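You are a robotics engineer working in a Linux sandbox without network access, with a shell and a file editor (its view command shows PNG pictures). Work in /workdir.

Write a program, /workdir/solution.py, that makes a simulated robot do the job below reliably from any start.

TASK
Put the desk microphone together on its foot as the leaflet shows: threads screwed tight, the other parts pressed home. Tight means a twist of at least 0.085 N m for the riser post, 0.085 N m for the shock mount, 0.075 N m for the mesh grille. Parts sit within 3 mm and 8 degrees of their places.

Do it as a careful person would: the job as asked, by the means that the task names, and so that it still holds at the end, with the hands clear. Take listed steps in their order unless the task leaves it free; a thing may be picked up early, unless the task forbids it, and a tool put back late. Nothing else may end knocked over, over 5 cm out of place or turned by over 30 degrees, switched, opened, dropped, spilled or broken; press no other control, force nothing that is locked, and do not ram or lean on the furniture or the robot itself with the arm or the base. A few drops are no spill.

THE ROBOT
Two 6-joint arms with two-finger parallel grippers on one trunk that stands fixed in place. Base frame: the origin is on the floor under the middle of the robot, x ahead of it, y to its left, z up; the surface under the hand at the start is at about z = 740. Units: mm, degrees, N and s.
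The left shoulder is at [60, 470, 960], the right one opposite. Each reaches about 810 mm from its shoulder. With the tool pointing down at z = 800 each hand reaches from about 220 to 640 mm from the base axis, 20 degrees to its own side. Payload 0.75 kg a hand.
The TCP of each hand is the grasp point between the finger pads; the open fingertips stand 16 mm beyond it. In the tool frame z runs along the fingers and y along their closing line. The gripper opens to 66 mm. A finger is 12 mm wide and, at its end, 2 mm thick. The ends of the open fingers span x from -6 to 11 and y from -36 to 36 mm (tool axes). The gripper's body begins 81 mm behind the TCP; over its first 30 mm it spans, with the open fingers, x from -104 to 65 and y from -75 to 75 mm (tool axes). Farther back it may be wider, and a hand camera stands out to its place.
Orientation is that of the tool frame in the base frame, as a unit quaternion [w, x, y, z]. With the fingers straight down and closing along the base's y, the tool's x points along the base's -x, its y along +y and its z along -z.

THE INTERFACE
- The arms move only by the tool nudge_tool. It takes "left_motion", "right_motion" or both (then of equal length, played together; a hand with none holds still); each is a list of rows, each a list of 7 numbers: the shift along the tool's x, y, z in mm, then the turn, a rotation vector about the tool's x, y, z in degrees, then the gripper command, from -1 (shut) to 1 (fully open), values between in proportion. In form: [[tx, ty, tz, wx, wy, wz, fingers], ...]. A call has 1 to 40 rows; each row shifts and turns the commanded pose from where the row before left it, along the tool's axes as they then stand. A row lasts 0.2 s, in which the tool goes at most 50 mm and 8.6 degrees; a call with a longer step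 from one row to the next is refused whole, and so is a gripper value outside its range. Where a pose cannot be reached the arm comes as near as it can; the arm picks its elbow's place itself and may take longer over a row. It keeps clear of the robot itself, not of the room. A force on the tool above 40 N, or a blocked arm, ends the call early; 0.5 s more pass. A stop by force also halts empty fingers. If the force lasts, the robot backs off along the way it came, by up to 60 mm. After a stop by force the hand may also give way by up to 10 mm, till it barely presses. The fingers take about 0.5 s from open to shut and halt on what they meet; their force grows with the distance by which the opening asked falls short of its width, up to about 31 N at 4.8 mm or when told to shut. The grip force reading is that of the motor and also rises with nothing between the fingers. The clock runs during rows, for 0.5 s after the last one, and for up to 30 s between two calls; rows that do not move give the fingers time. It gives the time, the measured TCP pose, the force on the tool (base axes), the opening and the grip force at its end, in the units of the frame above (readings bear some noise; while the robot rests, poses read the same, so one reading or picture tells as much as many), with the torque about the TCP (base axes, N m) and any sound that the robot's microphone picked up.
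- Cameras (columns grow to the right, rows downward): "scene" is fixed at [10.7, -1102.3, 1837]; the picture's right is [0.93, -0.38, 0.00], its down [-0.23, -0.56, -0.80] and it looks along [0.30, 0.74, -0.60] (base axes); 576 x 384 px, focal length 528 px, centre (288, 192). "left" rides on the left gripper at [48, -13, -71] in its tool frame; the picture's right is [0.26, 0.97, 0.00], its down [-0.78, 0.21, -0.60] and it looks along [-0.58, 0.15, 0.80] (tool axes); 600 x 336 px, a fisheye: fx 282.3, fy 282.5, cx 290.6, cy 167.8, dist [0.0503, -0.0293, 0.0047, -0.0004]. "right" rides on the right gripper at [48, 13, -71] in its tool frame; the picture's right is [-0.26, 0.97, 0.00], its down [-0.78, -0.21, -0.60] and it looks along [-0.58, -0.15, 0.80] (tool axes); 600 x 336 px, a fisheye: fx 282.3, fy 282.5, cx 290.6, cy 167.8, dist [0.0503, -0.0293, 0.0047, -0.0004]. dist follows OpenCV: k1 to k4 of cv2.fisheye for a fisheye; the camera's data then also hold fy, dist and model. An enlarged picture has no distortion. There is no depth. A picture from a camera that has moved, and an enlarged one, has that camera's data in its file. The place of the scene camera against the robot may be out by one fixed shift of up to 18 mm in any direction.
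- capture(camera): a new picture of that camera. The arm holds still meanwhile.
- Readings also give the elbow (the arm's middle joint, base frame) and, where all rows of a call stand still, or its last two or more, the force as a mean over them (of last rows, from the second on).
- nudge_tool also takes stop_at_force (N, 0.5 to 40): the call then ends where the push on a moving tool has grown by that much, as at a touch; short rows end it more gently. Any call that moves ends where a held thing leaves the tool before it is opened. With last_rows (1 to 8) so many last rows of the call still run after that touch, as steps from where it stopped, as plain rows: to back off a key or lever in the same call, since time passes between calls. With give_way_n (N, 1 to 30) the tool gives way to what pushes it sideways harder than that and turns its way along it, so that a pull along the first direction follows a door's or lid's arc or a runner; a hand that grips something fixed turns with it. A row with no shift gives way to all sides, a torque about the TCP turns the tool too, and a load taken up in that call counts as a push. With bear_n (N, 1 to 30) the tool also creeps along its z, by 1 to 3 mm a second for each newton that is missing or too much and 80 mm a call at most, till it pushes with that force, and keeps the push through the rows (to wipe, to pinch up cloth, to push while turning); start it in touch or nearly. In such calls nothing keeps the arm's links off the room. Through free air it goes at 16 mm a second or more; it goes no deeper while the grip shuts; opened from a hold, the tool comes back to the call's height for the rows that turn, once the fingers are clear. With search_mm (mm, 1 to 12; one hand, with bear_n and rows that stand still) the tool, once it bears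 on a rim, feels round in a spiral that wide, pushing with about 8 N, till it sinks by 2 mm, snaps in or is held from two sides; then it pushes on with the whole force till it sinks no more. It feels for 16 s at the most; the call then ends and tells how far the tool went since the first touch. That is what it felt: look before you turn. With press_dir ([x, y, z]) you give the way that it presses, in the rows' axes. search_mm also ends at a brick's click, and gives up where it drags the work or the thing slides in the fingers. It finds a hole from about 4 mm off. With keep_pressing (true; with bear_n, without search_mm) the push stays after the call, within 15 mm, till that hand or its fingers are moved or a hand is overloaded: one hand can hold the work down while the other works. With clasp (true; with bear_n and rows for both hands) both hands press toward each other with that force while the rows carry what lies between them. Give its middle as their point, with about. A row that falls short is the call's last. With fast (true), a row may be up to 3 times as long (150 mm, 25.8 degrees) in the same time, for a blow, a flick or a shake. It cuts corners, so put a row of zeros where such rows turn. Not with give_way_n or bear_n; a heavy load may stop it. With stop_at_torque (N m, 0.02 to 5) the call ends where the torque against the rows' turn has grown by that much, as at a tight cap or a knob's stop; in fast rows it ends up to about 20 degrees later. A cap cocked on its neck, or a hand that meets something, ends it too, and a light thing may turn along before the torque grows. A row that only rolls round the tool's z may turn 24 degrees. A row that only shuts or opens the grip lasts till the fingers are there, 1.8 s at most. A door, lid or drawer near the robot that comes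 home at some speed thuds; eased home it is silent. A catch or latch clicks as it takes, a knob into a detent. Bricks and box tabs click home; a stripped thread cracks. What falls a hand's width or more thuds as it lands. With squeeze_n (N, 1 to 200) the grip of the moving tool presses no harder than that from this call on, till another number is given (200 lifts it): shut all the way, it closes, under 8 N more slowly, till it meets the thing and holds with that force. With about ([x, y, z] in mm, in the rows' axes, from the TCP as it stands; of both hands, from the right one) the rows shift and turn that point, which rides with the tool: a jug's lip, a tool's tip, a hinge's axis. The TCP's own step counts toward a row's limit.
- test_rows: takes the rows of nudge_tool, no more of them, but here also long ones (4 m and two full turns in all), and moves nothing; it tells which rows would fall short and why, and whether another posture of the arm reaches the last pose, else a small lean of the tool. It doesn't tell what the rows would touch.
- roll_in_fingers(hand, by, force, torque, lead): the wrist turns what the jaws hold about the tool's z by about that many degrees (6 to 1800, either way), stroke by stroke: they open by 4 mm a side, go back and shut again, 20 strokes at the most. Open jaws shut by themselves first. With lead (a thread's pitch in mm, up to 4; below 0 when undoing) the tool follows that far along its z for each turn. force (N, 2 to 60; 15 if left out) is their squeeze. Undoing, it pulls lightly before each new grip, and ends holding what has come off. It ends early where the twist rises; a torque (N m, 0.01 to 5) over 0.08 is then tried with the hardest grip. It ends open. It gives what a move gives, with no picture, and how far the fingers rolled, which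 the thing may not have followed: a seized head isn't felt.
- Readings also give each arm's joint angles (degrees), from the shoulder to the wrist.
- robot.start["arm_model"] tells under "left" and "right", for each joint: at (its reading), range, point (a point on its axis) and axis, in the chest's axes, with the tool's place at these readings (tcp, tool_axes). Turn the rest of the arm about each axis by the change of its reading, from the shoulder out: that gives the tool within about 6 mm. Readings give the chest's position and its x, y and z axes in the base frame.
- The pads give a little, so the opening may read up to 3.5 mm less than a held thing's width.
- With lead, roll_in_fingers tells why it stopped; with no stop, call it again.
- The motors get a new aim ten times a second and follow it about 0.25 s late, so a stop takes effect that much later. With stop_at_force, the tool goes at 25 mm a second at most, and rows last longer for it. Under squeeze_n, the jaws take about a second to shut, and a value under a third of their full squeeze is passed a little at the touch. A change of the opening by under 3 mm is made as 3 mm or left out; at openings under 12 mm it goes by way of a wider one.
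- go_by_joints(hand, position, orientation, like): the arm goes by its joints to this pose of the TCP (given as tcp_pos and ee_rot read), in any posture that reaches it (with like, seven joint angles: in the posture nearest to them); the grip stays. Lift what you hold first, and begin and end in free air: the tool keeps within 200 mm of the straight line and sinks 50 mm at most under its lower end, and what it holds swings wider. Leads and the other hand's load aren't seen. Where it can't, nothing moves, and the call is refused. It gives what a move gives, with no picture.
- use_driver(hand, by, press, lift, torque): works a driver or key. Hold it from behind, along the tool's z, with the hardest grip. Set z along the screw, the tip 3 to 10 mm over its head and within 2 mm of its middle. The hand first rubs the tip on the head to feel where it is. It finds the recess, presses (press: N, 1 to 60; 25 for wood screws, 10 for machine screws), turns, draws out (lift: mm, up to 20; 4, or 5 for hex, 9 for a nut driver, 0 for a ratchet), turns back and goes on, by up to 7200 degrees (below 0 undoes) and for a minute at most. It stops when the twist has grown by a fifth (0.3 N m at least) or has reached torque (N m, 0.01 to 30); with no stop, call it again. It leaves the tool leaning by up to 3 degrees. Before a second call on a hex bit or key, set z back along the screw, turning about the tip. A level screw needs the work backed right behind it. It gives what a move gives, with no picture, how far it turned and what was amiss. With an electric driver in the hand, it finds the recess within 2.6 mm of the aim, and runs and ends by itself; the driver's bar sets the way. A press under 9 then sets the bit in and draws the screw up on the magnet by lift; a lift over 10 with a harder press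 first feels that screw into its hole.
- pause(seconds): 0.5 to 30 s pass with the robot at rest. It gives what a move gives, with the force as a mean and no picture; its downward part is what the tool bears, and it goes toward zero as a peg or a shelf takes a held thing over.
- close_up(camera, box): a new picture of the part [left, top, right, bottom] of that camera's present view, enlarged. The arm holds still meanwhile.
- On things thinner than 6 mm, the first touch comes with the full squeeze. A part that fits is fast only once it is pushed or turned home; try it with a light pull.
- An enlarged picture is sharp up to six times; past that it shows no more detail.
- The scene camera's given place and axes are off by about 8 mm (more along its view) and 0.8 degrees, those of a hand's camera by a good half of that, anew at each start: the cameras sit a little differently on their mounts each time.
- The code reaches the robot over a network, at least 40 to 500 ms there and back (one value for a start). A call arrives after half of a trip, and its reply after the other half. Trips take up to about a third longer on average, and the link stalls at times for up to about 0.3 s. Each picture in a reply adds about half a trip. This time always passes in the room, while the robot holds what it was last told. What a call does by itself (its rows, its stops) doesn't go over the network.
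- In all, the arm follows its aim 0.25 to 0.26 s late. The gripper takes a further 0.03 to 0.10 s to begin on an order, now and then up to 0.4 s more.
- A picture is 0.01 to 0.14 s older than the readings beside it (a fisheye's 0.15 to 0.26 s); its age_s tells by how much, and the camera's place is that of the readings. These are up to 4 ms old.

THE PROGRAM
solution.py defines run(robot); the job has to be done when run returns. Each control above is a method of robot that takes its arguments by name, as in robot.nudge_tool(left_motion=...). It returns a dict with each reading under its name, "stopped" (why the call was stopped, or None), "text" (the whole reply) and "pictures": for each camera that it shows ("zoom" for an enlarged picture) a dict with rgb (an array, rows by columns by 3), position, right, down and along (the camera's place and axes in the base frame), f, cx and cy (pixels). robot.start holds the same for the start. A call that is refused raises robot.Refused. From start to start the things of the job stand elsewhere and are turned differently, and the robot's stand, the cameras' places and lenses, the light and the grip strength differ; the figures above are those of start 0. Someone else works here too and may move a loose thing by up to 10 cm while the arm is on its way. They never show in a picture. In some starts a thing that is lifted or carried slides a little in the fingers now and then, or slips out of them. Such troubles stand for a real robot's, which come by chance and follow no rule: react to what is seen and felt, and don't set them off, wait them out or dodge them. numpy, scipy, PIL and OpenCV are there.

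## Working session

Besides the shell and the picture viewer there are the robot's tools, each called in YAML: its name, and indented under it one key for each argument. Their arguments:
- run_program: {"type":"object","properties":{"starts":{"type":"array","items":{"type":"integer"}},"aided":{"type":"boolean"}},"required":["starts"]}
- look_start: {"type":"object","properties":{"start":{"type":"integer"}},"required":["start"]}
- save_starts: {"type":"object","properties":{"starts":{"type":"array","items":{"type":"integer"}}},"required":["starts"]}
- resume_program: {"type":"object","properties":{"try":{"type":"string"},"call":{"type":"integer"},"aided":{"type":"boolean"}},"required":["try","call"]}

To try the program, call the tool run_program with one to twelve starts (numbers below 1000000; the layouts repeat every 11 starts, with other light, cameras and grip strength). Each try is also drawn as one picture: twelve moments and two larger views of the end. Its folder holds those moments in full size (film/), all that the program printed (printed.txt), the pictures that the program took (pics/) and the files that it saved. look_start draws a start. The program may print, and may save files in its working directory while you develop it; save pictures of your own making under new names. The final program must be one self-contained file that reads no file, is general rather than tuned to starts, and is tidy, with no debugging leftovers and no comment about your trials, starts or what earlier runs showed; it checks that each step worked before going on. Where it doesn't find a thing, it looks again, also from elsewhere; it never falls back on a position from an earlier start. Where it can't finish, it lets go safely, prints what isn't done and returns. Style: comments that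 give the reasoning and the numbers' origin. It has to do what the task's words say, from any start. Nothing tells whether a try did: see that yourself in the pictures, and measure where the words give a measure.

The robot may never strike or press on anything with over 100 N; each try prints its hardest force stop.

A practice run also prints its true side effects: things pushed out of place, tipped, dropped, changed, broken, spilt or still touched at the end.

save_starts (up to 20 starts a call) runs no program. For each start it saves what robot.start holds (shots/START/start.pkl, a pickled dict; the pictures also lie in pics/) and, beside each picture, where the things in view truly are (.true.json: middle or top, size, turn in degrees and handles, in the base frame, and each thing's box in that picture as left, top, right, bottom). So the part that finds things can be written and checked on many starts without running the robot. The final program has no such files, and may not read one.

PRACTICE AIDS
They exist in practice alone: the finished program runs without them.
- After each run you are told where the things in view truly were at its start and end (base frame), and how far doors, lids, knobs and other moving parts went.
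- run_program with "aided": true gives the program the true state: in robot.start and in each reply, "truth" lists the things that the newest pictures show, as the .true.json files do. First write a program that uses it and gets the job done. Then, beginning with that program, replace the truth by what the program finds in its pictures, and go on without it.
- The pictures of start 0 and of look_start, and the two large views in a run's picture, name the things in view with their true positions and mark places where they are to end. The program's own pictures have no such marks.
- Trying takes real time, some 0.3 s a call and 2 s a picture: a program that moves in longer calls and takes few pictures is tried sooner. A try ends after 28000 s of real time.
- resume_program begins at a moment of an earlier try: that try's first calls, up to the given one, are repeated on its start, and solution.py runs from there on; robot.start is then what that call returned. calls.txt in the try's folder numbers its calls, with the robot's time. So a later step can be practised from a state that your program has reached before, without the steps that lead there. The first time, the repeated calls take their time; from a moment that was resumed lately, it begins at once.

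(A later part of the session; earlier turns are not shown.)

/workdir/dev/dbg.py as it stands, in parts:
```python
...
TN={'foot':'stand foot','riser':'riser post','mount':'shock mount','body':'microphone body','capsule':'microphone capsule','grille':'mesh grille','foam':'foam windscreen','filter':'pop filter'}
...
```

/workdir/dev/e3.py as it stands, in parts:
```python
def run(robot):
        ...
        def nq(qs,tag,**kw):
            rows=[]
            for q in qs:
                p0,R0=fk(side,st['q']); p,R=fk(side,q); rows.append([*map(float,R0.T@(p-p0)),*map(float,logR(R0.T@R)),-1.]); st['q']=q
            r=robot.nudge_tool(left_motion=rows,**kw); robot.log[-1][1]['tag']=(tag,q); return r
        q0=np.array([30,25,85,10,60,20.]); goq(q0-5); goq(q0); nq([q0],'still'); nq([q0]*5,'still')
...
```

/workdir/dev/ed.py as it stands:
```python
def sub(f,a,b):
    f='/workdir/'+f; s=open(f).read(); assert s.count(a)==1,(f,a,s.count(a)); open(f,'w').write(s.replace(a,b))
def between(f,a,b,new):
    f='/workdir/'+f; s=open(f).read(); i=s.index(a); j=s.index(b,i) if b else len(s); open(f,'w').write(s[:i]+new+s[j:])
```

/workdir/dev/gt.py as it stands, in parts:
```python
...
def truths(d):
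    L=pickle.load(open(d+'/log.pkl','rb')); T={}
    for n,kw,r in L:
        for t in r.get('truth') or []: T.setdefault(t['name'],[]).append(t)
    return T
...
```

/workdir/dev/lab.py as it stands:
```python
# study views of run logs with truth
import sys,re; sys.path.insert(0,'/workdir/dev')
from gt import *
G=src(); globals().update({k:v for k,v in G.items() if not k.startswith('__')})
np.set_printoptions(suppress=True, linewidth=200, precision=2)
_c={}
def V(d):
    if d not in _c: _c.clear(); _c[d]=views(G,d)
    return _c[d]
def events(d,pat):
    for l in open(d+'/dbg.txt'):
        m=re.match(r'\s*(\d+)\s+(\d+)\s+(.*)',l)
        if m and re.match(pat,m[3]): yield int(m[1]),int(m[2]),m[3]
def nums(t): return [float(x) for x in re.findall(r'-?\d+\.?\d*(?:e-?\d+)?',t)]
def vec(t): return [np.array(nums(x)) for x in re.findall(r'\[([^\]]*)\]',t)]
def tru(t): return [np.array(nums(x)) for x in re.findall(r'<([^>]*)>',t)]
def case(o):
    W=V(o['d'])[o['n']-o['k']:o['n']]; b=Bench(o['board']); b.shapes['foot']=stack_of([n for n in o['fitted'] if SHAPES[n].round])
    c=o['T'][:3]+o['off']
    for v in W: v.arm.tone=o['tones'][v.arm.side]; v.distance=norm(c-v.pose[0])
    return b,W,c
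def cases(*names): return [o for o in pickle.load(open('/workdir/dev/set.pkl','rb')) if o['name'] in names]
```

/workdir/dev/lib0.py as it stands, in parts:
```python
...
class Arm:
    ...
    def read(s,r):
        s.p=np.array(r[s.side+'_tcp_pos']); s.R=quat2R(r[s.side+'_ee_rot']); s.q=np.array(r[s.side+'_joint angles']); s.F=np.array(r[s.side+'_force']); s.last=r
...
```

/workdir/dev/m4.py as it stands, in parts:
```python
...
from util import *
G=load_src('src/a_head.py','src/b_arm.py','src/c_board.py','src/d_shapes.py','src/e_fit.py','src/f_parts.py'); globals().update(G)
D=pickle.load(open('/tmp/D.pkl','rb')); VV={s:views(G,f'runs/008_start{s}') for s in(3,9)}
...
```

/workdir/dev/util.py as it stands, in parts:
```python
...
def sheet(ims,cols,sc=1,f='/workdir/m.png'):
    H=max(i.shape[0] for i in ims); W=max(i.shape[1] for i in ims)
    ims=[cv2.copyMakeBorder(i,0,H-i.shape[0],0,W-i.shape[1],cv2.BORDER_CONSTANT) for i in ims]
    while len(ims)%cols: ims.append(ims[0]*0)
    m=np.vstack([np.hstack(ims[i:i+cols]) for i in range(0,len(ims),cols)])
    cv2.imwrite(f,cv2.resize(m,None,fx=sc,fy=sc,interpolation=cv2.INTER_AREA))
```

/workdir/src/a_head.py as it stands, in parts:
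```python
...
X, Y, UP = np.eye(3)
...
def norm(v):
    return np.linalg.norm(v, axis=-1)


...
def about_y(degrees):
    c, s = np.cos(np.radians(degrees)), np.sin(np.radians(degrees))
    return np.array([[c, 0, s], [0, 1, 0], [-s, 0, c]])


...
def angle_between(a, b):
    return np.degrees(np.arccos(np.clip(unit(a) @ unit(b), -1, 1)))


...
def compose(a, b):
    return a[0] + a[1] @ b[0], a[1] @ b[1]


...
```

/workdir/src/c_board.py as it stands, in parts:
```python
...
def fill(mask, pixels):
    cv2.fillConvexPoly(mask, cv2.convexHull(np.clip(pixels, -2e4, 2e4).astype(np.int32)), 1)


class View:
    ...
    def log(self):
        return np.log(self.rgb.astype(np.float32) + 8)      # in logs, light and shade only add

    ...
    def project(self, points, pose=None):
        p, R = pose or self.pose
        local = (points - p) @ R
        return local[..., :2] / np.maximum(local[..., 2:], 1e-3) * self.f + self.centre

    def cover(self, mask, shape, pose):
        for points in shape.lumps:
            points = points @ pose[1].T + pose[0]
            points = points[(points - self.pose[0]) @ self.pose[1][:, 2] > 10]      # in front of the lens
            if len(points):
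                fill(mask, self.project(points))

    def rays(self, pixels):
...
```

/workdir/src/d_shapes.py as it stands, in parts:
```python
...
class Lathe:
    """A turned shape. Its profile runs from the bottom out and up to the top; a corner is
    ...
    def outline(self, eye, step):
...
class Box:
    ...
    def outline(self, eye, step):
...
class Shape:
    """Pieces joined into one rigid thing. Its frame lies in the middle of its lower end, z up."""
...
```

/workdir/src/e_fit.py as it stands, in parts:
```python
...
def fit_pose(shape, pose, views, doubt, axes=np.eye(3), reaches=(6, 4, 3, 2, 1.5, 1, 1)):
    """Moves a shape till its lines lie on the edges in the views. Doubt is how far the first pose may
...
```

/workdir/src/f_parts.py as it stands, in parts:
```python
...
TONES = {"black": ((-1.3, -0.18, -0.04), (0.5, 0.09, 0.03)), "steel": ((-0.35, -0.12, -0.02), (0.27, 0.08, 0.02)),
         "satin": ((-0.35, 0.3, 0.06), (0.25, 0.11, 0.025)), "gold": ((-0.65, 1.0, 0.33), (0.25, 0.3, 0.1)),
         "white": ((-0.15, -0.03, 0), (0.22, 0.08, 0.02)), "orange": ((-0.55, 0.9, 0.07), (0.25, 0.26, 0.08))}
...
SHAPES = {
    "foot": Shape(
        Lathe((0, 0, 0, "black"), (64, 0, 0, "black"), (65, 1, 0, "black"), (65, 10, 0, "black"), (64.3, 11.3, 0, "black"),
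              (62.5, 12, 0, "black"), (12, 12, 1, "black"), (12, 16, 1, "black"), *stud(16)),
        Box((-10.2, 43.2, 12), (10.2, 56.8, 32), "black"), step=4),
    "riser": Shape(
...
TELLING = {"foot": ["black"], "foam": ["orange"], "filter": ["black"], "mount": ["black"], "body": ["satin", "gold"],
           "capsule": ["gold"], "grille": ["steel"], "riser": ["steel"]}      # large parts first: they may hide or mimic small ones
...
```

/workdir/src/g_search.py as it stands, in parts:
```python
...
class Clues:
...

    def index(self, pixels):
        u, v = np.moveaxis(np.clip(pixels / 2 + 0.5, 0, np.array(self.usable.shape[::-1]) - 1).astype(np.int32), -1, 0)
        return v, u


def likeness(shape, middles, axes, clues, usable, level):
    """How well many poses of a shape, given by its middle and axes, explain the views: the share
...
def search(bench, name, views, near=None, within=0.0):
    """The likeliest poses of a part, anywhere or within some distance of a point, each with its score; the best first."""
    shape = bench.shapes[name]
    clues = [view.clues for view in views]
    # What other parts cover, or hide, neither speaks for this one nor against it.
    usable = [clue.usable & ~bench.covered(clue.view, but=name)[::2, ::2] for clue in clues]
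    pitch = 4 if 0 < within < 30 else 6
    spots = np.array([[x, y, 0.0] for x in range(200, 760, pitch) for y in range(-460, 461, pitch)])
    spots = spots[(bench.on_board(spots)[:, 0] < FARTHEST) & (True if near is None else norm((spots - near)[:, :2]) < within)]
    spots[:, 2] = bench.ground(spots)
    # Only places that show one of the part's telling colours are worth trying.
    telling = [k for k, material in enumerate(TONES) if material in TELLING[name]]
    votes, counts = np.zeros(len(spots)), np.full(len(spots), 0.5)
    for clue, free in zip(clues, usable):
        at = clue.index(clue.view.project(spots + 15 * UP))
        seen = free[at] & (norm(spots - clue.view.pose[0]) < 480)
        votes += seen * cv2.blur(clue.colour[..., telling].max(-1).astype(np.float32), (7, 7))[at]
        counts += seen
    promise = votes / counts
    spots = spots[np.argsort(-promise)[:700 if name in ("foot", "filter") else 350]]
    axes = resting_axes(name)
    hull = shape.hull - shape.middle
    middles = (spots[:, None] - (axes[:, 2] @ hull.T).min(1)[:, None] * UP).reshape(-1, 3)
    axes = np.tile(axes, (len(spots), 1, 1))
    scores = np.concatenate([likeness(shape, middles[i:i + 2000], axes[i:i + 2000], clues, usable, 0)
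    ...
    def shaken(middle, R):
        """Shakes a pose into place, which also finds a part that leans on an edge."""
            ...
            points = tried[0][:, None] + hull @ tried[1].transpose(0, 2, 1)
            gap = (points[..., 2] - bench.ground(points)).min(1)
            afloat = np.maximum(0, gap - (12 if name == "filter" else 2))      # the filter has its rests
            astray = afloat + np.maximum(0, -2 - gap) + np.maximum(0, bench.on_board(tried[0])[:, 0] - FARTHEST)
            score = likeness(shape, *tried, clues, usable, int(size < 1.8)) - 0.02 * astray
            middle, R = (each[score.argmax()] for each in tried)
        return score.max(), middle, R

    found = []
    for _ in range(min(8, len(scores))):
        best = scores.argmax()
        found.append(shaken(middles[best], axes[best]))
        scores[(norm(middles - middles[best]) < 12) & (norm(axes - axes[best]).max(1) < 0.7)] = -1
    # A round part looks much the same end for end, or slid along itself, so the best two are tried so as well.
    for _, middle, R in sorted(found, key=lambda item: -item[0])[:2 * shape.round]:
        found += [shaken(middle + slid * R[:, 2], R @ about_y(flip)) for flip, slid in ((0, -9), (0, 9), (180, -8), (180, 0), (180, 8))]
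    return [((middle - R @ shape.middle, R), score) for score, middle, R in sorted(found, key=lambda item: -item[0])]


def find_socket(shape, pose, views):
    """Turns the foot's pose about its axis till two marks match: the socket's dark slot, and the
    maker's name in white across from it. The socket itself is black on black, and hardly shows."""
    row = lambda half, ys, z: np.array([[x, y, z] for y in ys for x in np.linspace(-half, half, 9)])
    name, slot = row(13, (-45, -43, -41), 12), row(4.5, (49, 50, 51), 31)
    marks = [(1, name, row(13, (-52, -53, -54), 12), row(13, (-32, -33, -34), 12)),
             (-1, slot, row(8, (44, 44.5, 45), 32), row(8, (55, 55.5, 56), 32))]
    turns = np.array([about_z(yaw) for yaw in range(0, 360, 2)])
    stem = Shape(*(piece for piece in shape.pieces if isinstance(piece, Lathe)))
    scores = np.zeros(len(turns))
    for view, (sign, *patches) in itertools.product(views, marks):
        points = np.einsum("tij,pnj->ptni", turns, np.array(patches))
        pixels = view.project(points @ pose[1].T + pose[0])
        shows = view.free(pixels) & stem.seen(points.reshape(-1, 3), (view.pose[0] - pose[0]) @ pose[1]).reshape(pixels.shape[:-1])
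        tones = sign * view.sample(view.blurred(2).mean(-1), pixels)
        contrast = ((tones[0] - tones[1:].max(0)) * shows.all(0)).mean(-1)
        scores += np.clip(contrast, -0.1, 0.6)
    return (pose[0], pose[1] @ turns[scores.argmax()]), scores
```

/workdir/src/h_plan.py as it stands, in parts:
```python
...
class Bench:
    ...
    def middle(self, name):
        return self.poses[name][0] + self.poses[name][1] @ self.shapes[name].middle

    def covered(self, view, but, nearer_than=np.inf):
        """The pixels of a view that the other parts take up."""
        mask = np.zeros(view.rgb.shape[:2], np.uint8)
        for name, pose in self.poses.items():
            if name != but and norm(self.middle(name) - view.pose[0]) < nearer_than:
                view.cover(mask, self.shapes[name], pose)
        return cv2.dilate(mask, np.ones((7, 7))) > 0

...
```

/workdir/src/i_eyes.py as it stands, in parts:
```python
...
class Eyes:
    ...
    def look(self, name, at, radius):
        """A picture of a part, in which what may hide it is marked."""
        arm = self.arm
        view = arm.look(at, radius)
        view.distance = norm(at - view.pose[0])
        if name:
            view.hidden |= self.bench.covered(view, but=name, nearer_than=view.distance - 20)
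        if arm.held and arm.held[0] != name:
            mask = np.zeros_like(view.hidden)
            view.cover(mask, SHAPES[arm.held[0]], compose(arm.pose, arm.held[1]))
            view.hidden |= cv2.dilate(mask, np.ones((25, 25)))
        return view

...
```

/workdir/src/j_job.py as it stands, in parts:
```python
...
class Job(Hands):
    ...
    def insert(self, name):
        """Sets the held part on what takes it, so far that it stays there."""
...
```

```bash
cd /workdir; python3 - <<'E'
exec(open('/workdir/dev/lab.py').read())
ims=[]
for o in cases('grille','riser'):
    if (o['d'][-2:],o['n']) not in [('11',136),('21',120),('14',32),('11',114),('21',41),('14',60)]: continue
    b,W,c=case(o)
    for v in W:
        k=v.clues; g=v.log.mean(-1); sc=v.f/v.distance
        s=cv2.GaussianBlur(g,(0,0),1.0); sq=(cv2.Sobel(s,-1,1,0)+1j*cv2.Sobel(s,-1,0,1))**2/64
        B=lambda a:cv2.GaussianBlur(a.astype(np.float32),(0,0),1.0*sc)
        sp=np.sqrt(np.maximum(0,B(abs(sq))-np.hypot(B(sq.real),B(sq.imag))))*sc
        print(o['d'][-2:],o['n'],v.rgb.shape,round(sc,1),np.percentile(sp,[50,90,95,99]))
        R=lambda a:cv2.resize(a,(190,190),interpolation=cv2.INTER_AREA)
        C=lambda a:R(cv2.cvtColor((np.clip(a,0,1)*255).astype(np.uint8),cv2.COLOR_GRAY2BGR))
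        e=k.edges[1].astype(np.float32)
        ims+=[R(v.rgb[...,::-1].copy()),C(k.colour[...,1].astype(np.float32)),C(sp/0.4),C(np.hypot(e[...,0],e[...,1]))]
sheet(ims,8)
E
```

```text
11 114 (600, 600, 3) 4.9 [0.02 0.27 0.63 0.81]
11 114 (600, 600, 3) 4.8 [0.02 0.31 0.69 0.82]
11 136 (600, 600, 3) 4.9 [0.02 0.53 0.75 0.87]
11 136 (600, 600, 3) 4.7 [0.02 0.44 0.68 0.88]
14 32 (600, 600, 3) 4.8 [0.02 0.58 0.84 0.99]
14 32 (600, 600, 3) 4.9 [0.01 0.28 0.73 0.89]
14 60 (600, 600, 3) 5.0 [0.02 0.06 0.08 0.24]
14 60 (600, 600, 3) 4.9 [0.02 0.06 0.08 0.18]
21 41 (600, 600, 3) 4.9 [0.01 0.06 0.13 0.34]
21 41 (600, 600, 3) 5.0 [0.02 0.06 0.1  0.2 ]
21 120 (600, 600, 3) 4.8 [0.04 0.59 0.83 0.89]
21 120 (600, 600, 3) 4.8 [0.04 0.52 0.83 0.97]
```

View /workdir/m.png

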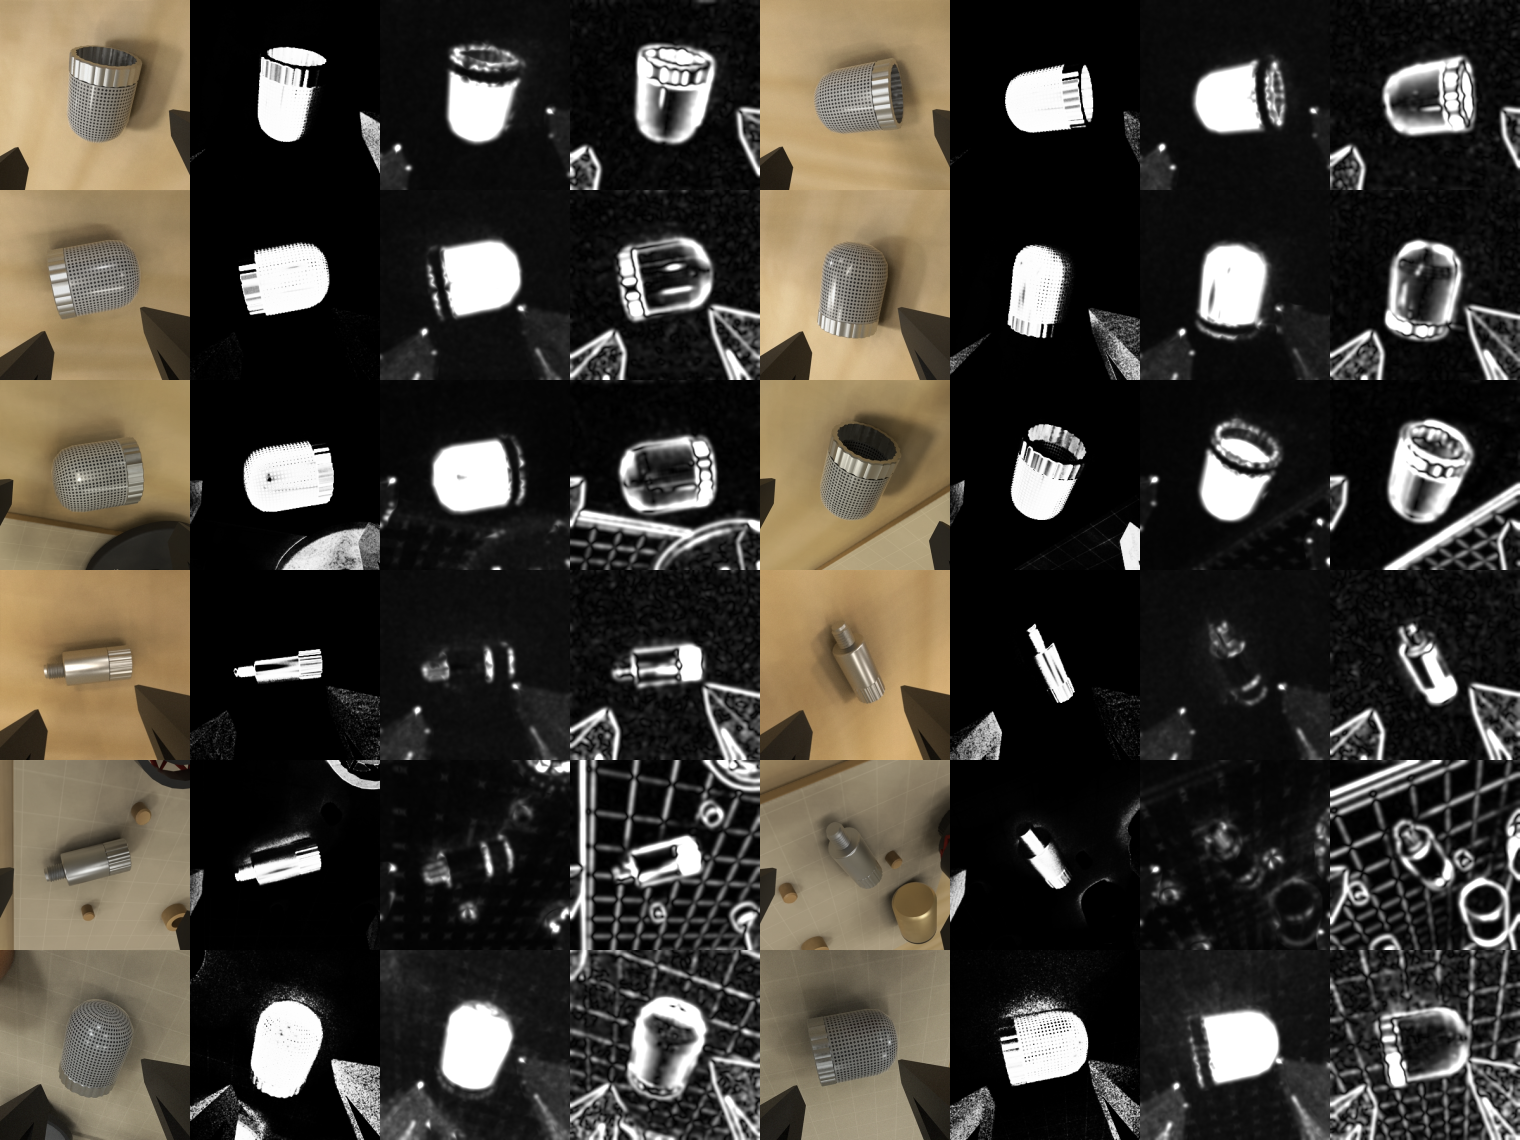

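```bash
cd /workdir; python3 - <<'E'
import sys; sys.path.insert(0,'dev')
from ed import *
between('src/g_search.py','    found = []\n    for _ in range(min(8','def find_socket','''    found = []
    for _ in range(min(8, len(scores))):
        best = scores.argmax()
        found.append(shaken(middles[best], axes[best]))
        scores[(norm(middles - middles[best]) < 12) & (norm(axes - axes[best]).max(1) < 0.7)] = -1
    return [((middle - R @ shape.middle, R), score) for score, middle, R in sorted(found, key=lambda item: -item[0])]


def measure(bench, name, views):
    """The exact pose of a part in close views of where it should be, its score, and its edges' support."""
    shape = bench.shapes[name]
    found = search(bench, name, views, bench.middle(name), 20)
    if not found:
        return None, 0.0, 0.0
    best, score = found[0]
    if name == "foot":
        pose, _ = fit_pose(shape, best, views, (5, 5, 3, 5, 5, 1))
        pose, support = fit_pose(shape, find_socket(shape, pose, views), views, (2, 2, 2, 2, 2, 2))
        return pose, score, support
    # A part looks much the same end for end, or slid along itself, so it is also tried so.
    guesses, lines = [], []
    for (p, R), other in found:
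        if other > score - 0.15 and all(abs(R[:, 2] @ line) < 0.94 for line in lines):
            lines.append(R[:, 2])
            for flip, slid in itertools.product((0, 180), (0, -6, 6, -12, 12)):
                axes = R @ about_y(flip)
                guesses.append((p + R @ (shape.middle + slid * UP) - axes @ shape.middle, axes))
    clues = [view.clues for view in views]
    usable = [clue.free_of(bench, name) for clue in clues]
    # What shows the part's colour close round it should lie within its outline.
    reach = Shape(Lathe((0, 0, 0, "black"), (1, 0, 0, "black"), (1, 1, 0, "black"), (0, 1, 0, "")))
    coloured = []
    for clue, free in zip(clues, usable):
        near = np.zeros(free.shape, np.uint8)
        centre = clue.view.project(best[0] + best[1] @ shape.middle) / 2
        cv2.circle(near, centre.astype(int), int((shape.radius + 12) * clue.view.f / 2 / clue.view.distance), 1, -1)
        coloured.append(clue.telling(name) * free * near)

    def merit(fit):
        (p, R), support = fit
        within = sum((colour * clue.view.outline_of(shape, (p, R))[::2, ::2]).sum() for clue, colour in zip(clues, coloured))
        like = likeness(shape, (p + R @ shape.middle)[None], R[None], clues, usable, 1)[0]
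        DBG.append((support, like, within / (sum(colour.sum() for colour in coloured) + 1), (p, R)))  #D
        return support + like / 2 + within / (sum(colour.sum() for colour in coloured) + 1)

    DBG.clear()  #D
    pose, support = max((fit_pose(shape, guess, views, (5, 5, 3, 5, 5, 8)) for guess in guesses), key=merit)
    return pose, score, support


DBG = []  #D
''')
sub('src/g_search.py','''    reach = Shape(Lathe((0, 0, 0, "black"), (1, 0, 0, "black"), (1, 1, 0, "black"), (0, 1, 0, "")))
''','')
sub('src/g_search.py','''    # What other parts cover, or hide, neither speaks for this one nor against it.
    usable = [clue.usable & ~bench.covered(clue.view, but=name)[::2, ::2] for clue in clues]
''','''    usable = [clue.free_of(bench, name) for clue in clues]
''')
sub('src/g_search.py','''    telling = [k for k, material in enumerate(TONES) if material in TELLING[name]]
''','')
sub('src/g_search.py','cv2.blur(clue.colour[..., telling].max(-1).astype(np.float32), (7, 7))','cv2.blur(clue.telling(name), (7, 7))')
sub('src/g_search.py','''    def index(self, pixels):''','''    def telling(self, name):
        """How much each pixel has one of a part's telling colours."""
        return self.colour[..., [material in TELLING[name] for material in TONES]].max(-1).astype(np.float32)

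    def free_of(self, bench, name):
        """The pixels that tell of a part: what other parts cover, or hide, speaks neither for it nor against it."""
        return self.usable & ~bench.covered(self.view, but=name)[::2, ::2]

    def index(self, pixels):''')
sub('src/g_search.py','return (pose[0], pose[1] @ turns[scores.argmax()]), scores','return pose[0], pose[1] @ turns[scores.argmax()]')
sub('src/c_board.py','''    def cover(self, mask, shape, pose):
        for points in shape.lumps:
            points = points @ pose[1].T + pose[0]
            points = points[(points - self.pose[0]) @ self.pose[1][:, 2] > 10]      # in front of the lens
            if len(points):
                fill(mask, self.project(points))
''','''    def outline_of(self, shape, pose):
        """The pixels that a shape takes up."""
        mask = np.zeros_like(self.hidden)
        for points in shape.lumps:
            points = points @ pose[1].T + pose[0]
            points = points[(points - self.pose[0]) @ self.pose[1][:, 2] > 10]      # in front of the lens
            if len(points):
                fill(mask, self.project(points))
        return mask
''')
sub('src/h_plan.py','view.cover(mask, self.shapes[name], pose)','mask |= view.outline_of(self.shapes[name], pose)')
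sub('src/i_eyes.py','''            mask = np.zeros_like(view.hidden)
            view.cover(mask, SHAPES[arm.held[0]], compose(arm.pose, arm.held[1]))
            view.hidden |= cv2.dilate(mask, np.ones((25, 25)))
''','''            view.hidden |= cv2.dilate(view.outline_of(SHAPES[arm.held[0]], compose(arm.pose, arm.held[1])), np.ones((25, 25)))
''')
E
cat > dev/ts4.py <<'E'
exec(open('/workdir/dev/lab.py').read())
import time
for o in cases(*sys.argv[1:]):
    b,W,c=case(o); n=o['name']; sh=b.shapes[n]; t0=time.time(); b.poses[n]=(c+[5,-6,0]-sh.middle,np.eye(3))
    Q,s,u=measure(b,n,W)
    R=sorted([(r[0]+r[1]/2+r[2],*r) for r in DBG],key=lambda r:-r[0]); O=R[:1]+[r for r in R if norm(r[4][0]-Q[0])>4][:1]
    print(o['d'][-7:],o['n'],n,'old %.2f %.2f'%(o['score'],o['sup']),'new %.2f %.2f'%(s,u),'ang %.0f'%angle_between(Q[1][:,2],o['z']),(Q[0]+Q[1]@(sh.height/2*UP)-c).round(),' '.join('%.2f(%.2f/%.2f/%.2f)'%r[:4] for r in O),'%.1fs'%(time.time()-t0),flush=True)
E
(python3 dev/ts4.py riser mount foam > /tmp/a.txt &  python3 dev/ts4.py grille body capsule > /tmp/b.txt; wait); cat /tmp/a.txt /tmp/b.txt
```

```text
start11 35 riser old 0.64 0.53 new 0.64 0.53 ang 0 [ 1. -1. -0.] 1.76(0.53/0.58/0.95) 1.54(0.37/0.55/0.90) 1.6s
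start11 39 riser old 0.81 0.41 new 0.81 0.41 ang 0 [ 2. -0.  0.] 1.80(0.41/0.82/0.99) 1.53(0.31/0.66/0.89) 1.5s
start11 52 mount old 1.19 0.80 new 1.19 0.80 ang 0 [-2. -1. -1.] 2.38(0.80/1.17/0.98) 1.61(0.30/0.77/0.93) 2.0s
start11 154 foam old 0.99 0.55 new 0.99 0.55 ang 0 [ 1. -0.  0.] 2.03(0.55/0.99/0.98) 1.64(0.28/0.80/0.96) 1.7s
start11 159 foam old 0.99 0.55 new 0.99 0.55 ang 0 [ 1. -1.  0.] 2.03(0.55/1.00/0.98) 1.63(0.28/0.79/0.96) 1.9s
start14 39 riser old 0.78 0.52 new 0.79 0.52 ang 0 [-1.  1. -1.] 1.81(0.52/0.77/0.90) 1.52(0.38/0.65/0.82) 1.9s
start14 43 riser old 0.79 0.50 new 0.79 0.50 ang 0 [-1. -2. -0.] 1.85(0.50/0.75/0.98) 1.60(0.37/0.57/0.95) 1.8s
start14 48 riser old 0.68 0.40 new 0.68 0.50 ang 178 [-1. -2. -0.] 1.82(0.50/0.65/0.99) 1.59(0.36/0.59/0.93) 1.9s
start14 52 riser old 0.86 0.59 new 0.87 0.59 ang 0 [-1. -3. -0.] 2.01(0.59/0.87/0.98) 1.70(0.40/0.62/0.99) 2.0s
start14 56 riser old 0.85 0.50 new 0.85 0.50 ang 0 [-0. -2. -1.] 1.91(0.50/0.84/0.99) 1.65(0.34/0.63/0.99) 1.8s
start14 60 riser old 0.62 0.37 new 0.62 0.37 ang 0 [ 5. -1. -0.] 1.67(0.37/0.63/0.99) 1.49(0.30/0.59/0.90) 1.7s
start14 64 riser old 0.84 0.40 new 0.84 0.40 ang 0 [ 5. -0.  0.] 1.79(0.40/0.84/0.98) 1.58(0.34/0.74/0.87) 1.9s
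start14 84 mount old 1.23 0.60 new 1.22 0.60 ang 0 [-1. -1.  0.] 2.17(0.60/1.21/0.97) 1.72(0.35/0.79/0.98) 2.1s
start20 32 riser old 0.73 0.34 new 0.73 0.34 ang 0 [1. 0. 0.] 1.40(0.34/0.70/0.70) 1.27(0.34/0.60/0.64) 1.8s
start20 45 riser old 0.89 0.50 new 0.90 0.50 ang 0 [-2.  1. -2.] 1.92(0.50/0.90/0.97) 1.65(0.41/0.74/0.87) 1.6s
start21 41 riser old 0.80 0.37 new 0.80 0.45 ang 179 [-1. -1. -1.] 1.66(0.45/0.73/0.85) 1.53(0.37/0.78/0.77) 1.8s
start21 45 riser old 0.75 0.41 new 0.75 0.40 ang 0 [-1. -2. -1.] 1.76(0.40/0.73/1.00) 1.47(0.28/0.60/0.89) 2.0s
start21 53 riser old 0.72 0.57 new 0.75 0.57 ang 0 [-2. -2. -1.] 1.89(0.57/0.65/0.99) 1.64(0.39/0.62/0.94) 2.0s
start21 57 riser old 0.81 0.40 new 0.82 0.39 ang 0 [-2. -1. -1.] 1.78(0.39/0.82/0.97) 1.54(0.31/0.69/0.88) 1.8s
start21 70 mount old 1.24 0.67 new 1.25 0.67 ang 0 [-1. -1. -1.] 2.24(0.67/1.24/0.96) 1.56(0.28/0.73/0.91) 2.1s
start21 142 foam old 1.06 0.56 new 1.06 0.56 ang 0 [ 2. -1.  0.] 2.08(0.56/1.07/0.98) 1.66(0.30/0.84/0.95) 1.6s
start11 65 body old 1.14 0.70 new 1.14 0.70 ang 0 [-0.  0. -1.] 2.24(0.70/1.14/0.96) 1.70(0.41/0.70/0.94) 1.7s
start11 69 body old 1.05 0.68 new 1.05 0.68 ang 0 [-1. -1. -1.] 2.10(0.68/1.04/0.89) 1.58(0.39/0.62/0.88) 1.4s
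start11 73 body old 1.23 0.74 new 1.23 0.74 ang 0 [-2. -0.  0.] 2.25(0.74/1.23/0.89) 1.74(0.44/0.81/0.90) 1.4s
start11 81 capsule old 1.11 0.73 new 1.11 0.73 ang 0 [-0. -0.  0.] 2.23(0.73/1.09/0.95) 1.70(0.43/0.66/0.94) 1.9s
start11 102 grille old 1.12 0.52 new 1.11 0.52 ang 0 [ 1.  1. -1.] 2.05(0.52/1.11/0.98) 1.79(0.40/0.87/0.95) 2.1s
start11 106 grille old 0.83 0.43 new 0.84 0.56 ang 176 [ 2. -1. -0.] 2.10(0.56/1.11/0.99) 1.77(0.42/0.78/0.97) 4.2s
start11 110 grille old 1.17 0.58 new 1.19 0.57 ang 0 [ 2. -0.  0.] 2.12(0.57/1.12/0.98) 1.74(0.37/0.80/0.97) 2.0s
start11 114 grille old 0.84 0.41 new 0.84 0.47 ang 174 [ 2. -2. -2.] 1.86(0.47/0.85/0.97) 1.73(0.41/0.76/0.95) 4.1s
start11 118 grille old 1.10 0.59 new 1.08 0.59 ang 0 [ 2. -1.  0.] 2.10(0.59/1.08/0.97) 1.77(0.36/0.85/0.99) 1.9s
start11 136 grille old 0.85 0.46 new 0.86 0.49 ang 3 [ 3. -1. -1.] 1.85(0.49/0.75/0.98) 1.73(0.42/0.70/0.96) 3.0s
start11 140 grille old 1.16 0.37 new 1.15 0.39 ang 1 [ 2. -0.  0.] 1.91(0.39/1.04/1.00) 1.83(0.46/0.80/0.97) 1.9s
start14 32 grille old 1.12 0.58 new 1.12 0.58 ang 0 [ 1. -2. -2.] 2.11(0.58/1.10/0.98) 1.82(0.45/0.85/0.95) 1.8s
start21 87 body old 1.05 0.61 new 1.05 0.61 ang 0 [-1. -1.  0.] 2.07(0.61/1.03/0.94) 1.58(0.36/0.55/0.94) 1.9s
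start21 91 body old 1.01 0.47 new 1.01 0.47 ang 0 [-1. -0. -1.] 1.89(0.47/1.00/0.93) 1.57(0.27/0.79/0.90) 1.9s
start21 96 body old 1.01 0.67 new 1.01 0.67 ang 0 [-2. -1. -1.] 2.11(0.67/1.00/0.93) 1.60(0.37/0.59/0.94) 1.6s
start21 100 body old 1.20 0.65 new 1.20 0.65 ang 0 [-1. -1.  0.] 2.18(0.65/1.20/0.93) 1.72(0.37/0.79/0.95) 1.8s
start21 108 capsule old 1.04 0.73 new 1.05 0.73 ang 0 [ 1. -1. -0.] 2.20(0.73/1.03/0.95) 1.61(0.47/0.61/0.84) 2.0s
start21 112 capsule old 1.17 0.75 new 1.18 0.75 ang 1 [ 1. -3.  1.] 2.30(0.75/1.17/0.96) 1.76(0.46/0.67/0.96) 1.9s
start21 120 grille old 0.90 0.33 new 0.90 0.52 ang 88 [ 1. -0. -1.] 1.86(0.52/0.87/0.91) 1.64(0.43/0.70/0.86) 2.8s
start21 125 grille old 1.04 0.57 new 1.05 0.57 ang 0 [ 1. -2. -1.] 2.00(0.57/1.00/0.93) 1.70(0.44/0.79/0.86) 2.0s
start21 129 grille old 1.08 0.41 new 1.08 0.42 ang 0 [ 1. -3.  0.] 1.93(0.42/1.04/0.99) 1.87(0.49/0.82/0.97) 2.0s
```

```bash
cd /workdir; sed -i 's/support + like \/ 2 + within/support + 0.8 * like + within/' src/g_search.py; cut -c1-215 runs/023_start20/dbg.txt | grep -v "^ *[0-9]* *[0-9]* *\(found\|  width\|calib\|board\|STATE\)" | sed -n '1,48p'; echo; cut -c1-215 runs/023_start14/dbg.txt | grep -v "^ *[0-9]* *[0-9]* *\(found\|  width\|calib\|board\|STATE\|  at\)" | sed -n '12,84p' | grep -v "confirm\|take"
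```

```text
  81  30 study foot 2 1.13 0.53 [487.44 -46.16 747.89] [0.01 0.   1.  ] 90 <493 -50 764 y180 t0>
  86  32 study riser 2 0.73 0.34 [473.88  84.46 757.8 ] [ 0.12 -0.99  0.01] 10 <481 56 758 y-172 t90>
  87  32 take riser right [ 43.69  67.32  40.37  32.84  52.71 109.88] 1.3 [ 0.  0. 27.]
  89  33   confirm riser 0.33 [-0.73  0.28 -1.21] [ 0.12 -0.99  0.01]
  96  33   at [ 0.42  0.71 -1.6 ] [-13.2 -13.    4.4]
 101  34   in hand riser [0.69, 0.23, 0.23, 0.62, 0.62, 0.65] [ 1.46 -0.09 13.59] [-0.83 -0.   -0.56] was [ 1.6   0.   13.31] [-0.82 -0.   -0.58] 18.9
 105  34 put riser [ 65.48  56.64  72.22 -35.97  96.18 146.53] [-0.32 -0.2   0.12] [ -5.  -11.7   6. ]
 107  34 take foot right [ 40.92  59.81  50.98  28.86  52.97 -63.55] 0.6 [0, 50, 24]
 109  35   confirm foot 0.76 [-0.38 -0.77  0.25] [0.01 0.02 1.  ]
 114  35   at [ 0.91  0.76 -0.78] [-11.6 -10.1   2.7]
 117  35   slid 51 [1.58 2.39 1.01] [ 0.17  0.5  -1.14 -0.58  0.53 -1.16] [ -3.1 -15.3   0.3] 20.7
 124  37 study foot 2 1.18 0.58 [298.86  -1.21 738.84] [ 0.01 -0.01  1.  ] 70 <304 -4 756 y14 t0>
 124  37 take foot right [63.4  60.63 46.22  0.62 72.9  -6.73] 0.1 [0, 50, 24]
 126  38   confirm foot 0.37 [-1.08 -0.66 -0.23] [ 0.01 -0.01  1.  ]
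 130  38   at [ 0.27 -0.32 -2.67] [2.7 3.8 3.2]
 131  38 TROUBLE the fingers shut to 0.0 mm on the foot
 138  40 study foot 2 1.1 0.46 [297.72  -2.49 739.26] [0.02 0.02 1.  ] 173 <304 -4 756 y14 t0>
 138  40 take foot right [62.22 50.65 67.98 15.46 69.28 62.52] 0.4 [0, 50, 24]
 140  41   confirm foot 0.41 [ 0.79  0.33 -0.02] [0.02 0.01 1.  ]
 143  41   at [ 0.91  0.12 -0.25] [2.3 1.6 4. ]
 144  41 TROUBLE the fingers shut to 0.0 mm on the foot
 151  43 study foot 2 1.16 0.59 [298.93  -1.72 739.08] [ 0.01 -0.    1.  ] -77 <304 -4 756 y14 t0>
 155  45 study riser 2 0.89 0.5 [ 334.09 -164.28  738.32] [0. 0. 1.] 70 <341 -167 766 y117 t0>
 155  45 take riser right [ 47.87  31.37 104.85   0.14  44.09  27.38] 0.1 [ 0.  0. 27.]
 157  46   confirm riser 0.36 [ 1.46  0.09 -0.79] [0.01 0.   1.  ]
 160  46   at [ 0.16  0.1  -0.46] [2.3 1.7 3.2]
 164  47   in hand riser [0.64, 0.15, 0.18, 0.33, 0.22, 0.47] [ 2.06 -0.11  2.89] [ 0.  0. -1.] was [2.57 0.   3.97] [ 0. -0. -1.] 19.1
 169  49   confirm foot 0.61 [ 1.42 -1.61 -1.93] [ 0.01 -0.01  1.  ]
 174  49   hover 18.0 [-0.    0.17  1.13] [62.63 45.56 69.33  0.21 65.44  3.43]
 175  49   hover 14 [-0.48  0.15 -0.61] [62.74 45.65 69.64 -0.19 64.83  3.05]
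 176  49   down [ 1.72  1.64 12.43] F [ 2.1 -0.1 15.5] Tz 0.04 w 19.1 <308 -5 796 y158 t5> <304 -4 756 y14 t0>
 177  49   searched [2.42 8.53 4.51] F [ 0.82 -0.19 10.08] Tz 0.01 w 19.1 <309 4 793 y162 t17> <304 -4 756 y14 t0> the right tool went since the first touch: [0.2, 6.6, -7.8]
 182  50   confirm riser 0.12 [-0.02 -0.56  0.12] [-0.01 -0.01  1.  ]
 182  50 TROUBLE the riser is not where it was
 188  52 study foot 2 1.09 0.59 [298.23  -1.42 738.76] [ 0.   -0.01  1.  ] -76 <304 -4 756 y14 t0>
 193  54   not there riser 0.36 <275 13 764 y-108 t97>
 199  57   searched riser 160 0.28 [430.89  53.41 756.21] <275 13 764 y-108 t97>
 203  59   not there riser 0.18 <275 13 764 y-108 t97>
 228  71   searched riser inf 0.39 [568.53  83.27 750.4 ] <275 13 764 y-108 t97>
 233  73   not there riser 0.27 <275 13 764 y-108 t97>
 233  73 TROUBLE the riser is not to be found
 239  75 study foot 2 1.05 0.53 [298.77  -1.67 739.61] [ 0.02 -0.    1.  ] -77 <304 -4 756 y14 t0>
 244  77   not there riser 0.25 <275 13 764 y-108 t97>
 250  80   searched riser 160 0.32 [572.58  83.01 750.08] <275 13 764 y-108 t97>
 254  82   not there riser 0.24 <275 13 764 y-108 t97>
 279  94   searched riser inf 0.47 [569.1   82.44 750.97] <275 13 764 y-108 t97>
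 284  96   not there riser 0.26 <275 13 764 y-108 t97>
 284  96 TROUBLE the riser is not to be found

 130  41   in hand riser [0.59, 0.17, 0.29, 0.5, 0.37, 0.48] [ 3.35 -0.18  7.65] [-1.    0.01  0.01] was [3.26 0.   7.49] [-1.  0.  0.] 18.9
 133  41 put riser [ 45.05  32.78 105.35  -0.03  42.08  -0.52] [ 1.36 -1.58  1.55] [-0.2  1.   3.9]
 139  43 study riser 2 0.79 0.5 [329.83 200.95 749.7 ] [ 0.69 -0.72  0.  ] 46 <354 182 750 y-136 t90>
 148  44 TROUBLE the left arm was stopped: stopped in row 8 (left hand): the held thing left the tool; the commanded pose is now the measured one
 155  46 study foot 2 1.16 0.53 [304.89   3.81 739.29] [ 0.01 -0.01  1.  ] -74 <310 4 756 y15 t0>
 159  48 study riser 2 0.68 0.4 [337.22 142.45 750.84] [-0.67  0.74 -0.03] -144 <325 163 750 y43 t90>
 169  50   in hand riser [0.38, 0.35, 0.25, 0.28, 0.27, 0.27] [ 3.78 -0.2  12.21] [ 0.76  0.   -0.65] was [ 3.36  0.   12.79] [ 0.79 -0.   -0.62] 18.9
 172  50 put riser [49.85 53.17 76.24 -8.   99.96 -8.  ] [-0.26 -0.52 -0.42] [-6.4  6.8  6.5]
 178  52 study riser 2 0.86 0.59 [305.63 224.13 791.53] [-0.  0. -1.] -88 <312 225 766 y75 t180>
 183  54 study foot 2 1.17 0.68 [304.96   4.18 739.72] [0.01 0.01 1.  ] -74 <310 4 756 y15 t0>
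 187  56 study riser 2 0.85 0.5 [306.34 224.88 791.14] [ 0.    0.01 -1.  ] -92 <312 225 766 y75 t180>
 197  58   in hand riser [0.55, 0.18, 0.11, 0.42, 0.53, 0.46] [ 3.49 -0.57 12.22] [ 0.8  -0.01  0.6 ] was [ 3.73  0.   11.77] [0.77 0.   0.64] 18.9
 200  58 put riser [ 38.43  46.89  86.18 -36.67  68.5  -45.35] [ 0.55 -0.14  0.83] [-9.1 -5.6  5. ]
 206  60 study riser 2 0.62 0.37 [ 458.84 -274.73  749.72] [ 0.25 -0.97  0.  ] -166 <465 -301 750 y14 t90>
 214  62   in hand riser [0.65, 0.24, 0.23, 0.47, 0.57, 0.6] [ 3.76 -0.75 10.03] [-0.86 -0.   -0.52] was [2.92 0.   9.99] [-0.84 -0.   -0.54] 18.9
 218  62 put riser [ 37.45  58.12  70.78 -35.95  99.58 147.81] [-0.92 -0.33  0.16] [-10.2  -8.1   5.6]
 224  64 study riser 2 0.84 0.4 [ 440.65 -330.57  740.11] [0.01 0.   1.  ] 99 <441 -332 766 y-78 t0>
 234  66   in hand riser [0.66, 0.28, 0.27, 0.19, 0.25, 0.21] [ 1.82 -0.36  2.54] [ 0.02  0.   -1.  ] was [1.96 0.   3.16] [ 0. -0. -1.] 18.9
 243  68   hover 18.0 [-0.59 -0.36  0.42] [62.34 47.69 64.23  0.45 69.17  3.14]
 244  68   hover 14 [-0.51  0.07 -1.59] [62.36 47.92 64.19  0.35 69.15  2.51]
 245  68   down [0.18 1.04 4.64] F [ -7.1 -14.9   5.8] Tz -0.02 w 18.9 <309 4 789 y-25 t0> <309 4 756 y15 t0>
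 254  69   stroke 270 False 3.2 [1.28 0.72 4.63] F [ 0.1 -0.1 -0.6] Tz -0.02 w 18.9 <310 5 790 y65 t1> <309 4 756 y15 t0>
 263  70   stroke 539 False 3.4 [ 0.22 -0.93  3.  ] F [ 0.3 -1.9  7.3] Tz -0.12 w 18.9 <309 3 788 y155 t0> <309 3 756 y15 t0>
 273  71   stroke 809 False 2.7 [-0.57 -1.7   1.88] F [-3.7 -8.9  0.7] Tz -0.08 w 18.9 <308 2 786 y-115 t0> <308 2 756 y15 t0>
 285  72   stroke 1079 False 3.2 [-3.18 -4.2   0.38] F [-2.1 -7.7  3.2] Tz -0.11 w 19.1 <306 0 785 y-25 t0> <306 0 756 y15 t0>
 296  73   stroke 1348 False 2.1 [-4.28 -4.42 -0.66] F [-1.2 -6.9  5.8] Tz -0.25 w 18.9 <304 -1 784 y66 t0> <304 -1 756 y16 t0>
 311  74   stroke 1350 True 2.6 [-5.9  -4.69 -0.18] F [0.3 3.  6.5] Tz 0.19 w 18.9 <304 -1 784 y71 t0> <304 -1 756 y16 t0> stopped in row 2 (right hand): the torque grew by the amount asked; the commanded pose is no
 316  74   twist 0.208 0.91 <304 -1 784 y66 t0>
 322  76 check riser 0.3 [-2.23 -2.02 -0.16] 1.3 foot [303.4    0.51 738.36] <304 -1 784 y66 t0> <304 -1 756 y16 t0>
 322  76 TROUBLE the riser is not home
 328  78 study foot 2 1.17 0.67 [298.37  -1.32 739.57] [ 0.02 -0.01  1.  ] -73 <304 -1 756 y16 t0>
 344  80   stroke 4 True 3.3 [ 1.05  2.79 -1.31] F [-1.7  5.7  0.3] Tz 0.15 w 19.1 <304 -1 784 y72 t0> <304 -1 756 y16 t0> stopped in row 3 (left hand): the torque grew by the amount asked; the commanded pose is now
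 349  80   twist 0.166 -0.75 <304 -1 784 y66 t0>
 355  82 check riser 0.45 [1.   1.06 0.44] 2.5 foot [299.08  -1.99 739.73] <304 -1 784 y66 t0> <304 -1 756 y16 t0>
 359  84 study mount 2 1.23 0.6 [390.44 321.38 748.17] [ 0.   -0.03  1.  ] 104 <397 320 767 y151 t0>
 369  86   in hand mount [0.81, 0.3, 0.29, 0.49, 0.4, 0.59] [ 2.29 -0.34  4.34] [ 0.03 -0.   -1.  ] was [2.49 0.   4.01] [ 0.01  0.   -1.  ] 55.2
 382  88   hover 16.0 [-0.74 -0.25  0.75] [62.79 43.57 63.37  0.55 74.38  2.57]
 390  88   hover 15 [ 0.15 -0.04  1.31] [63.19 43.83 63.2  -0.16 74.51  3.1 ]
 391  88   down [-0.16 -0.44  4.73] F [ 2.  -1.4 10.3] Tz -0.01 w 55.0 <304 -1 822 y166 t0> <304 -1 756 y16 t0>
 400  89   stroke 269 False 2.4 [-0.59  1.06  4.65] F [-3.3  5.2 -0.5] Tz -0.09 w 56.9 <304 -2 822 y-102 t0> <304 -1 756 y16 t0>
 409  90   stroke 539 False 2.3 [-3.32  2.62  4.26] F [-5.2  8.1  2.5] Tz -0.09 w 56.9 <302 0 821 y-11 t0> <302 0 756 y13 t0>
 420  91   stroke 808 False 3.5 [-4.41  2.34  2.65] F [-1.4  3.7  0.7] Tz -0.05 w 56.7 <301 0 819 y81 t0> <301 0 756 y12 t0>
 430  92   stroke 1078 False 2.7 [-4.45  2.84  1.94] F [-3.2  5.  -1.1] Tz -0.08 w 55.4 <301 0 818 y174 t0> <301 0 756 y12 t0>
```

```bash
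cd /workdir; cat > dev/t7.py <<'E'
# true miss at the last hover
exec(open('/workdir/dev/lab.py').read())
for d in sys.argv[1:]:
    L=pickle.load(open(d+'/log.pkl','rb')); T={}; TT=[]
    for n,kw,r in L:
        for t in r.get('truth') or []: T={**T,t['name']:t}
        TT.append(T)
    E=list(events(d,'STATE hover|hover|confirm foot|in hand|down'))
    for j,(c,n,t) in enumerate(E):
        if t.startswith('STATE'):
            name=t.split()[1][6:]; a,f=TT[c][TN[name]],TT[c][TN['foot']]
            cf=[e for e in E[:j] if e[2].startswith('confirm')][-1][2]; ih=[e for e in E[:j] if e[2].startswith('in hand')][-1][2]
            side='left' if 'left_motion' in L[c][1] else 'right'
            print(d[-7:],name,side,'true',np.subtract(a['centre'],f['centre'])[:2],'tilt',a['tilt'],'est',-vec(E[j-1][2])[0][:2],'|',cf.split()[2],vec(cf)[0],'| hand',vec(ih)[1],vec(ih)[3],'| down',vec(E[j+1][2])[0])
E
python3 dev/t7.py runs/023_start*; python3 - <<'E'
import pickle
L=pickle.load(open('/workdir/runs/023_start20/log.pkl','rb'))
print(L[175][2]['truth'][:2]); print(L[177][2]['text'][-700:])
E
```

```text
start11 riser right true [ 0. -1.] tilt 0 est [-0.29  0.08] | 0.41 [-0.54 -0.45 -0.23] | hand [3.46 0.19 3.72] [3.88 0.   3.9 ] | down [-0.04  0.66  4.1 ]
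start11 mount left true [ 1. -1.] tilt 0 est [ 0.37 -0.16] | 0.73 [ 0.31 -0.5   0.13] | hand [ 2.37 -0.59  3.39] [2.3  0.   2.93] | down [ 0.59 -2.68  6.4 ]
start11 body left true [ 1. -2.] tilt 0 est [ 0.27 -0.31] | 0.65 [ 0.1  -0.13  0.  ] | hand [ 3.79 -0.51  2.83] [3.18 0.   2.86] | down [0.03 0.24 7.15]
start11 capsule left true [ 0. -2.] tilt 1 est [-0.3  -0.26] | 0.67 [ 0.01 -0.04  0.56] | hand [ 3.51 -0.46  2.04] [2.19 0.   2.06] | down [-0.01 -0.09  4.52]
start11 grille right true [-3. -5.] tilt 2 est [-0.47 -0.39] | 0.56 [ 0.01  0.09 -0.36] | hand [-2.23  0.01  4.45] [2.55 0.   2.8 ] | down [0.53 0.26 3.62]
start14 riser right true [ 0. -1.] tilt 1 est [ 0.51 -0.07] | 0.43 [ 1.29 -1.35  0.43] | hand [ 1.82 -0.36  2.54] [1.96 0.   3.16] | down [0.18 1.04 4.64]
start14 mount left true [0. 0.] tilt 1 est [-0.15  0.04] | 0.67 [-0.31  0.24 -0.75] | hand [ 2.29 -0.34  4.34] [2.49 0.   4.01] | down [-0.16 -0.44  4.73]
start20 riser right true [ 2. -3.] tilt 0 est [ 0.48 -0.15] | 0.61 [ 1.42 -1.61 -1.93] | hand [ 2.06 -0.11  2.89] [2.57 0.   3.97] | down [ 1.72  1.64 12.43]
start21 riser left true [-1.  1.] tilt 1 est [-0.21  0.37] | 0.42 [-0.41 -0.02  0.2 ] | hand [ 3.47 -0.18  4.95] [3.29 0.   3.93] | down [ 1.65 -1.97 10.  ]
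start21 mount left true [ 0. -1.] tilt 1 est [-0.05 -0.33] | 0.69 [-0.11 -0.45  0.48] | hand [ 0.04 -0.48 -0.45] [1.04 0.   0.28] | down [ 1.6  -3.82  9.64]
start21 body left true [1. 0.] tilt 0 est [ 0.06 -0.55] | 0.52 [-1.3   0.17 -0.51] | hand [ 1.5  -0.48  5.47] [1.21 0.   2.19] | down [ 0.64 -1.46 16.01]
start21 capsule right true [-1.  2.] tilt 3 est [-0.14  0.71] | 0.61 [ 0.45  0.2  -0.12] | hand [ 2.9  -0.07  3.24] [2.51 0.   3.37] | down [-0.04 -0.31  3.87]
start21 grille right true [-2.  1.] tilt 1 est [-0.54  0.03] | 0.64 [-0.21  0.21 -0.65] | hand [ 3.2  -0.19  4.1 ] [3.61 0.   3.52] | down [0.05 1.59 5.95]
[{'name': 'stand foot', 'centre': [304.0, -4.0, 756.0], 'size': [130.0, 130.0, 32.0], 'yaw': 14.0, 'tilt': 0, 'foot_top_z': [740.0, 772.0]}, {'name': 'riser post', 'centre': [306.0, -7.0, 798.0], 'size': [20.0, 20.0, 52.0], 'yaw': 156.0, 'tilt': 0, 'foot_top_z': [772.0, 824.0]}]
width: 66.0
left_finger_force: 0.1
left_joint angles: [-11.6, -21.1, 0.0, 109.7, 4.3, 84.3, -1.3]
left_elbow: [8.2, 459.1, 1261.0]
right_tcp_pos: [307.3, 9.9, 789.1]
right_ee_rot: [0.027, -0.537, 0.843, -0.011]
right_force: [6.3, 10.5, 10.0]
right_mean force: [0.82, -0.19, 10.08]
right_ft_torque: [-0.33, 0.15, -0.03]
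right_gripper_width: 19.1
right_finger_force: 33.8
right_joint angles: [63.7, 47.7, 0.0, 67.7, -2.9, 62.6, -0.1]
right_elbow: [176.1, -235.1, 1118.0]
right joints allow a turn about the tool's z of: [170.0, -170.0]
the right tool went since the first touch: [0.2, 6.6, -7.8]
chest position: [-0.0, -0.1, 960.0]
chest axes: [[1.0, 0.0, 0.0001], [0.0, 1.0, 0.0], [-0.0001, 0.0, 1.0]]
```

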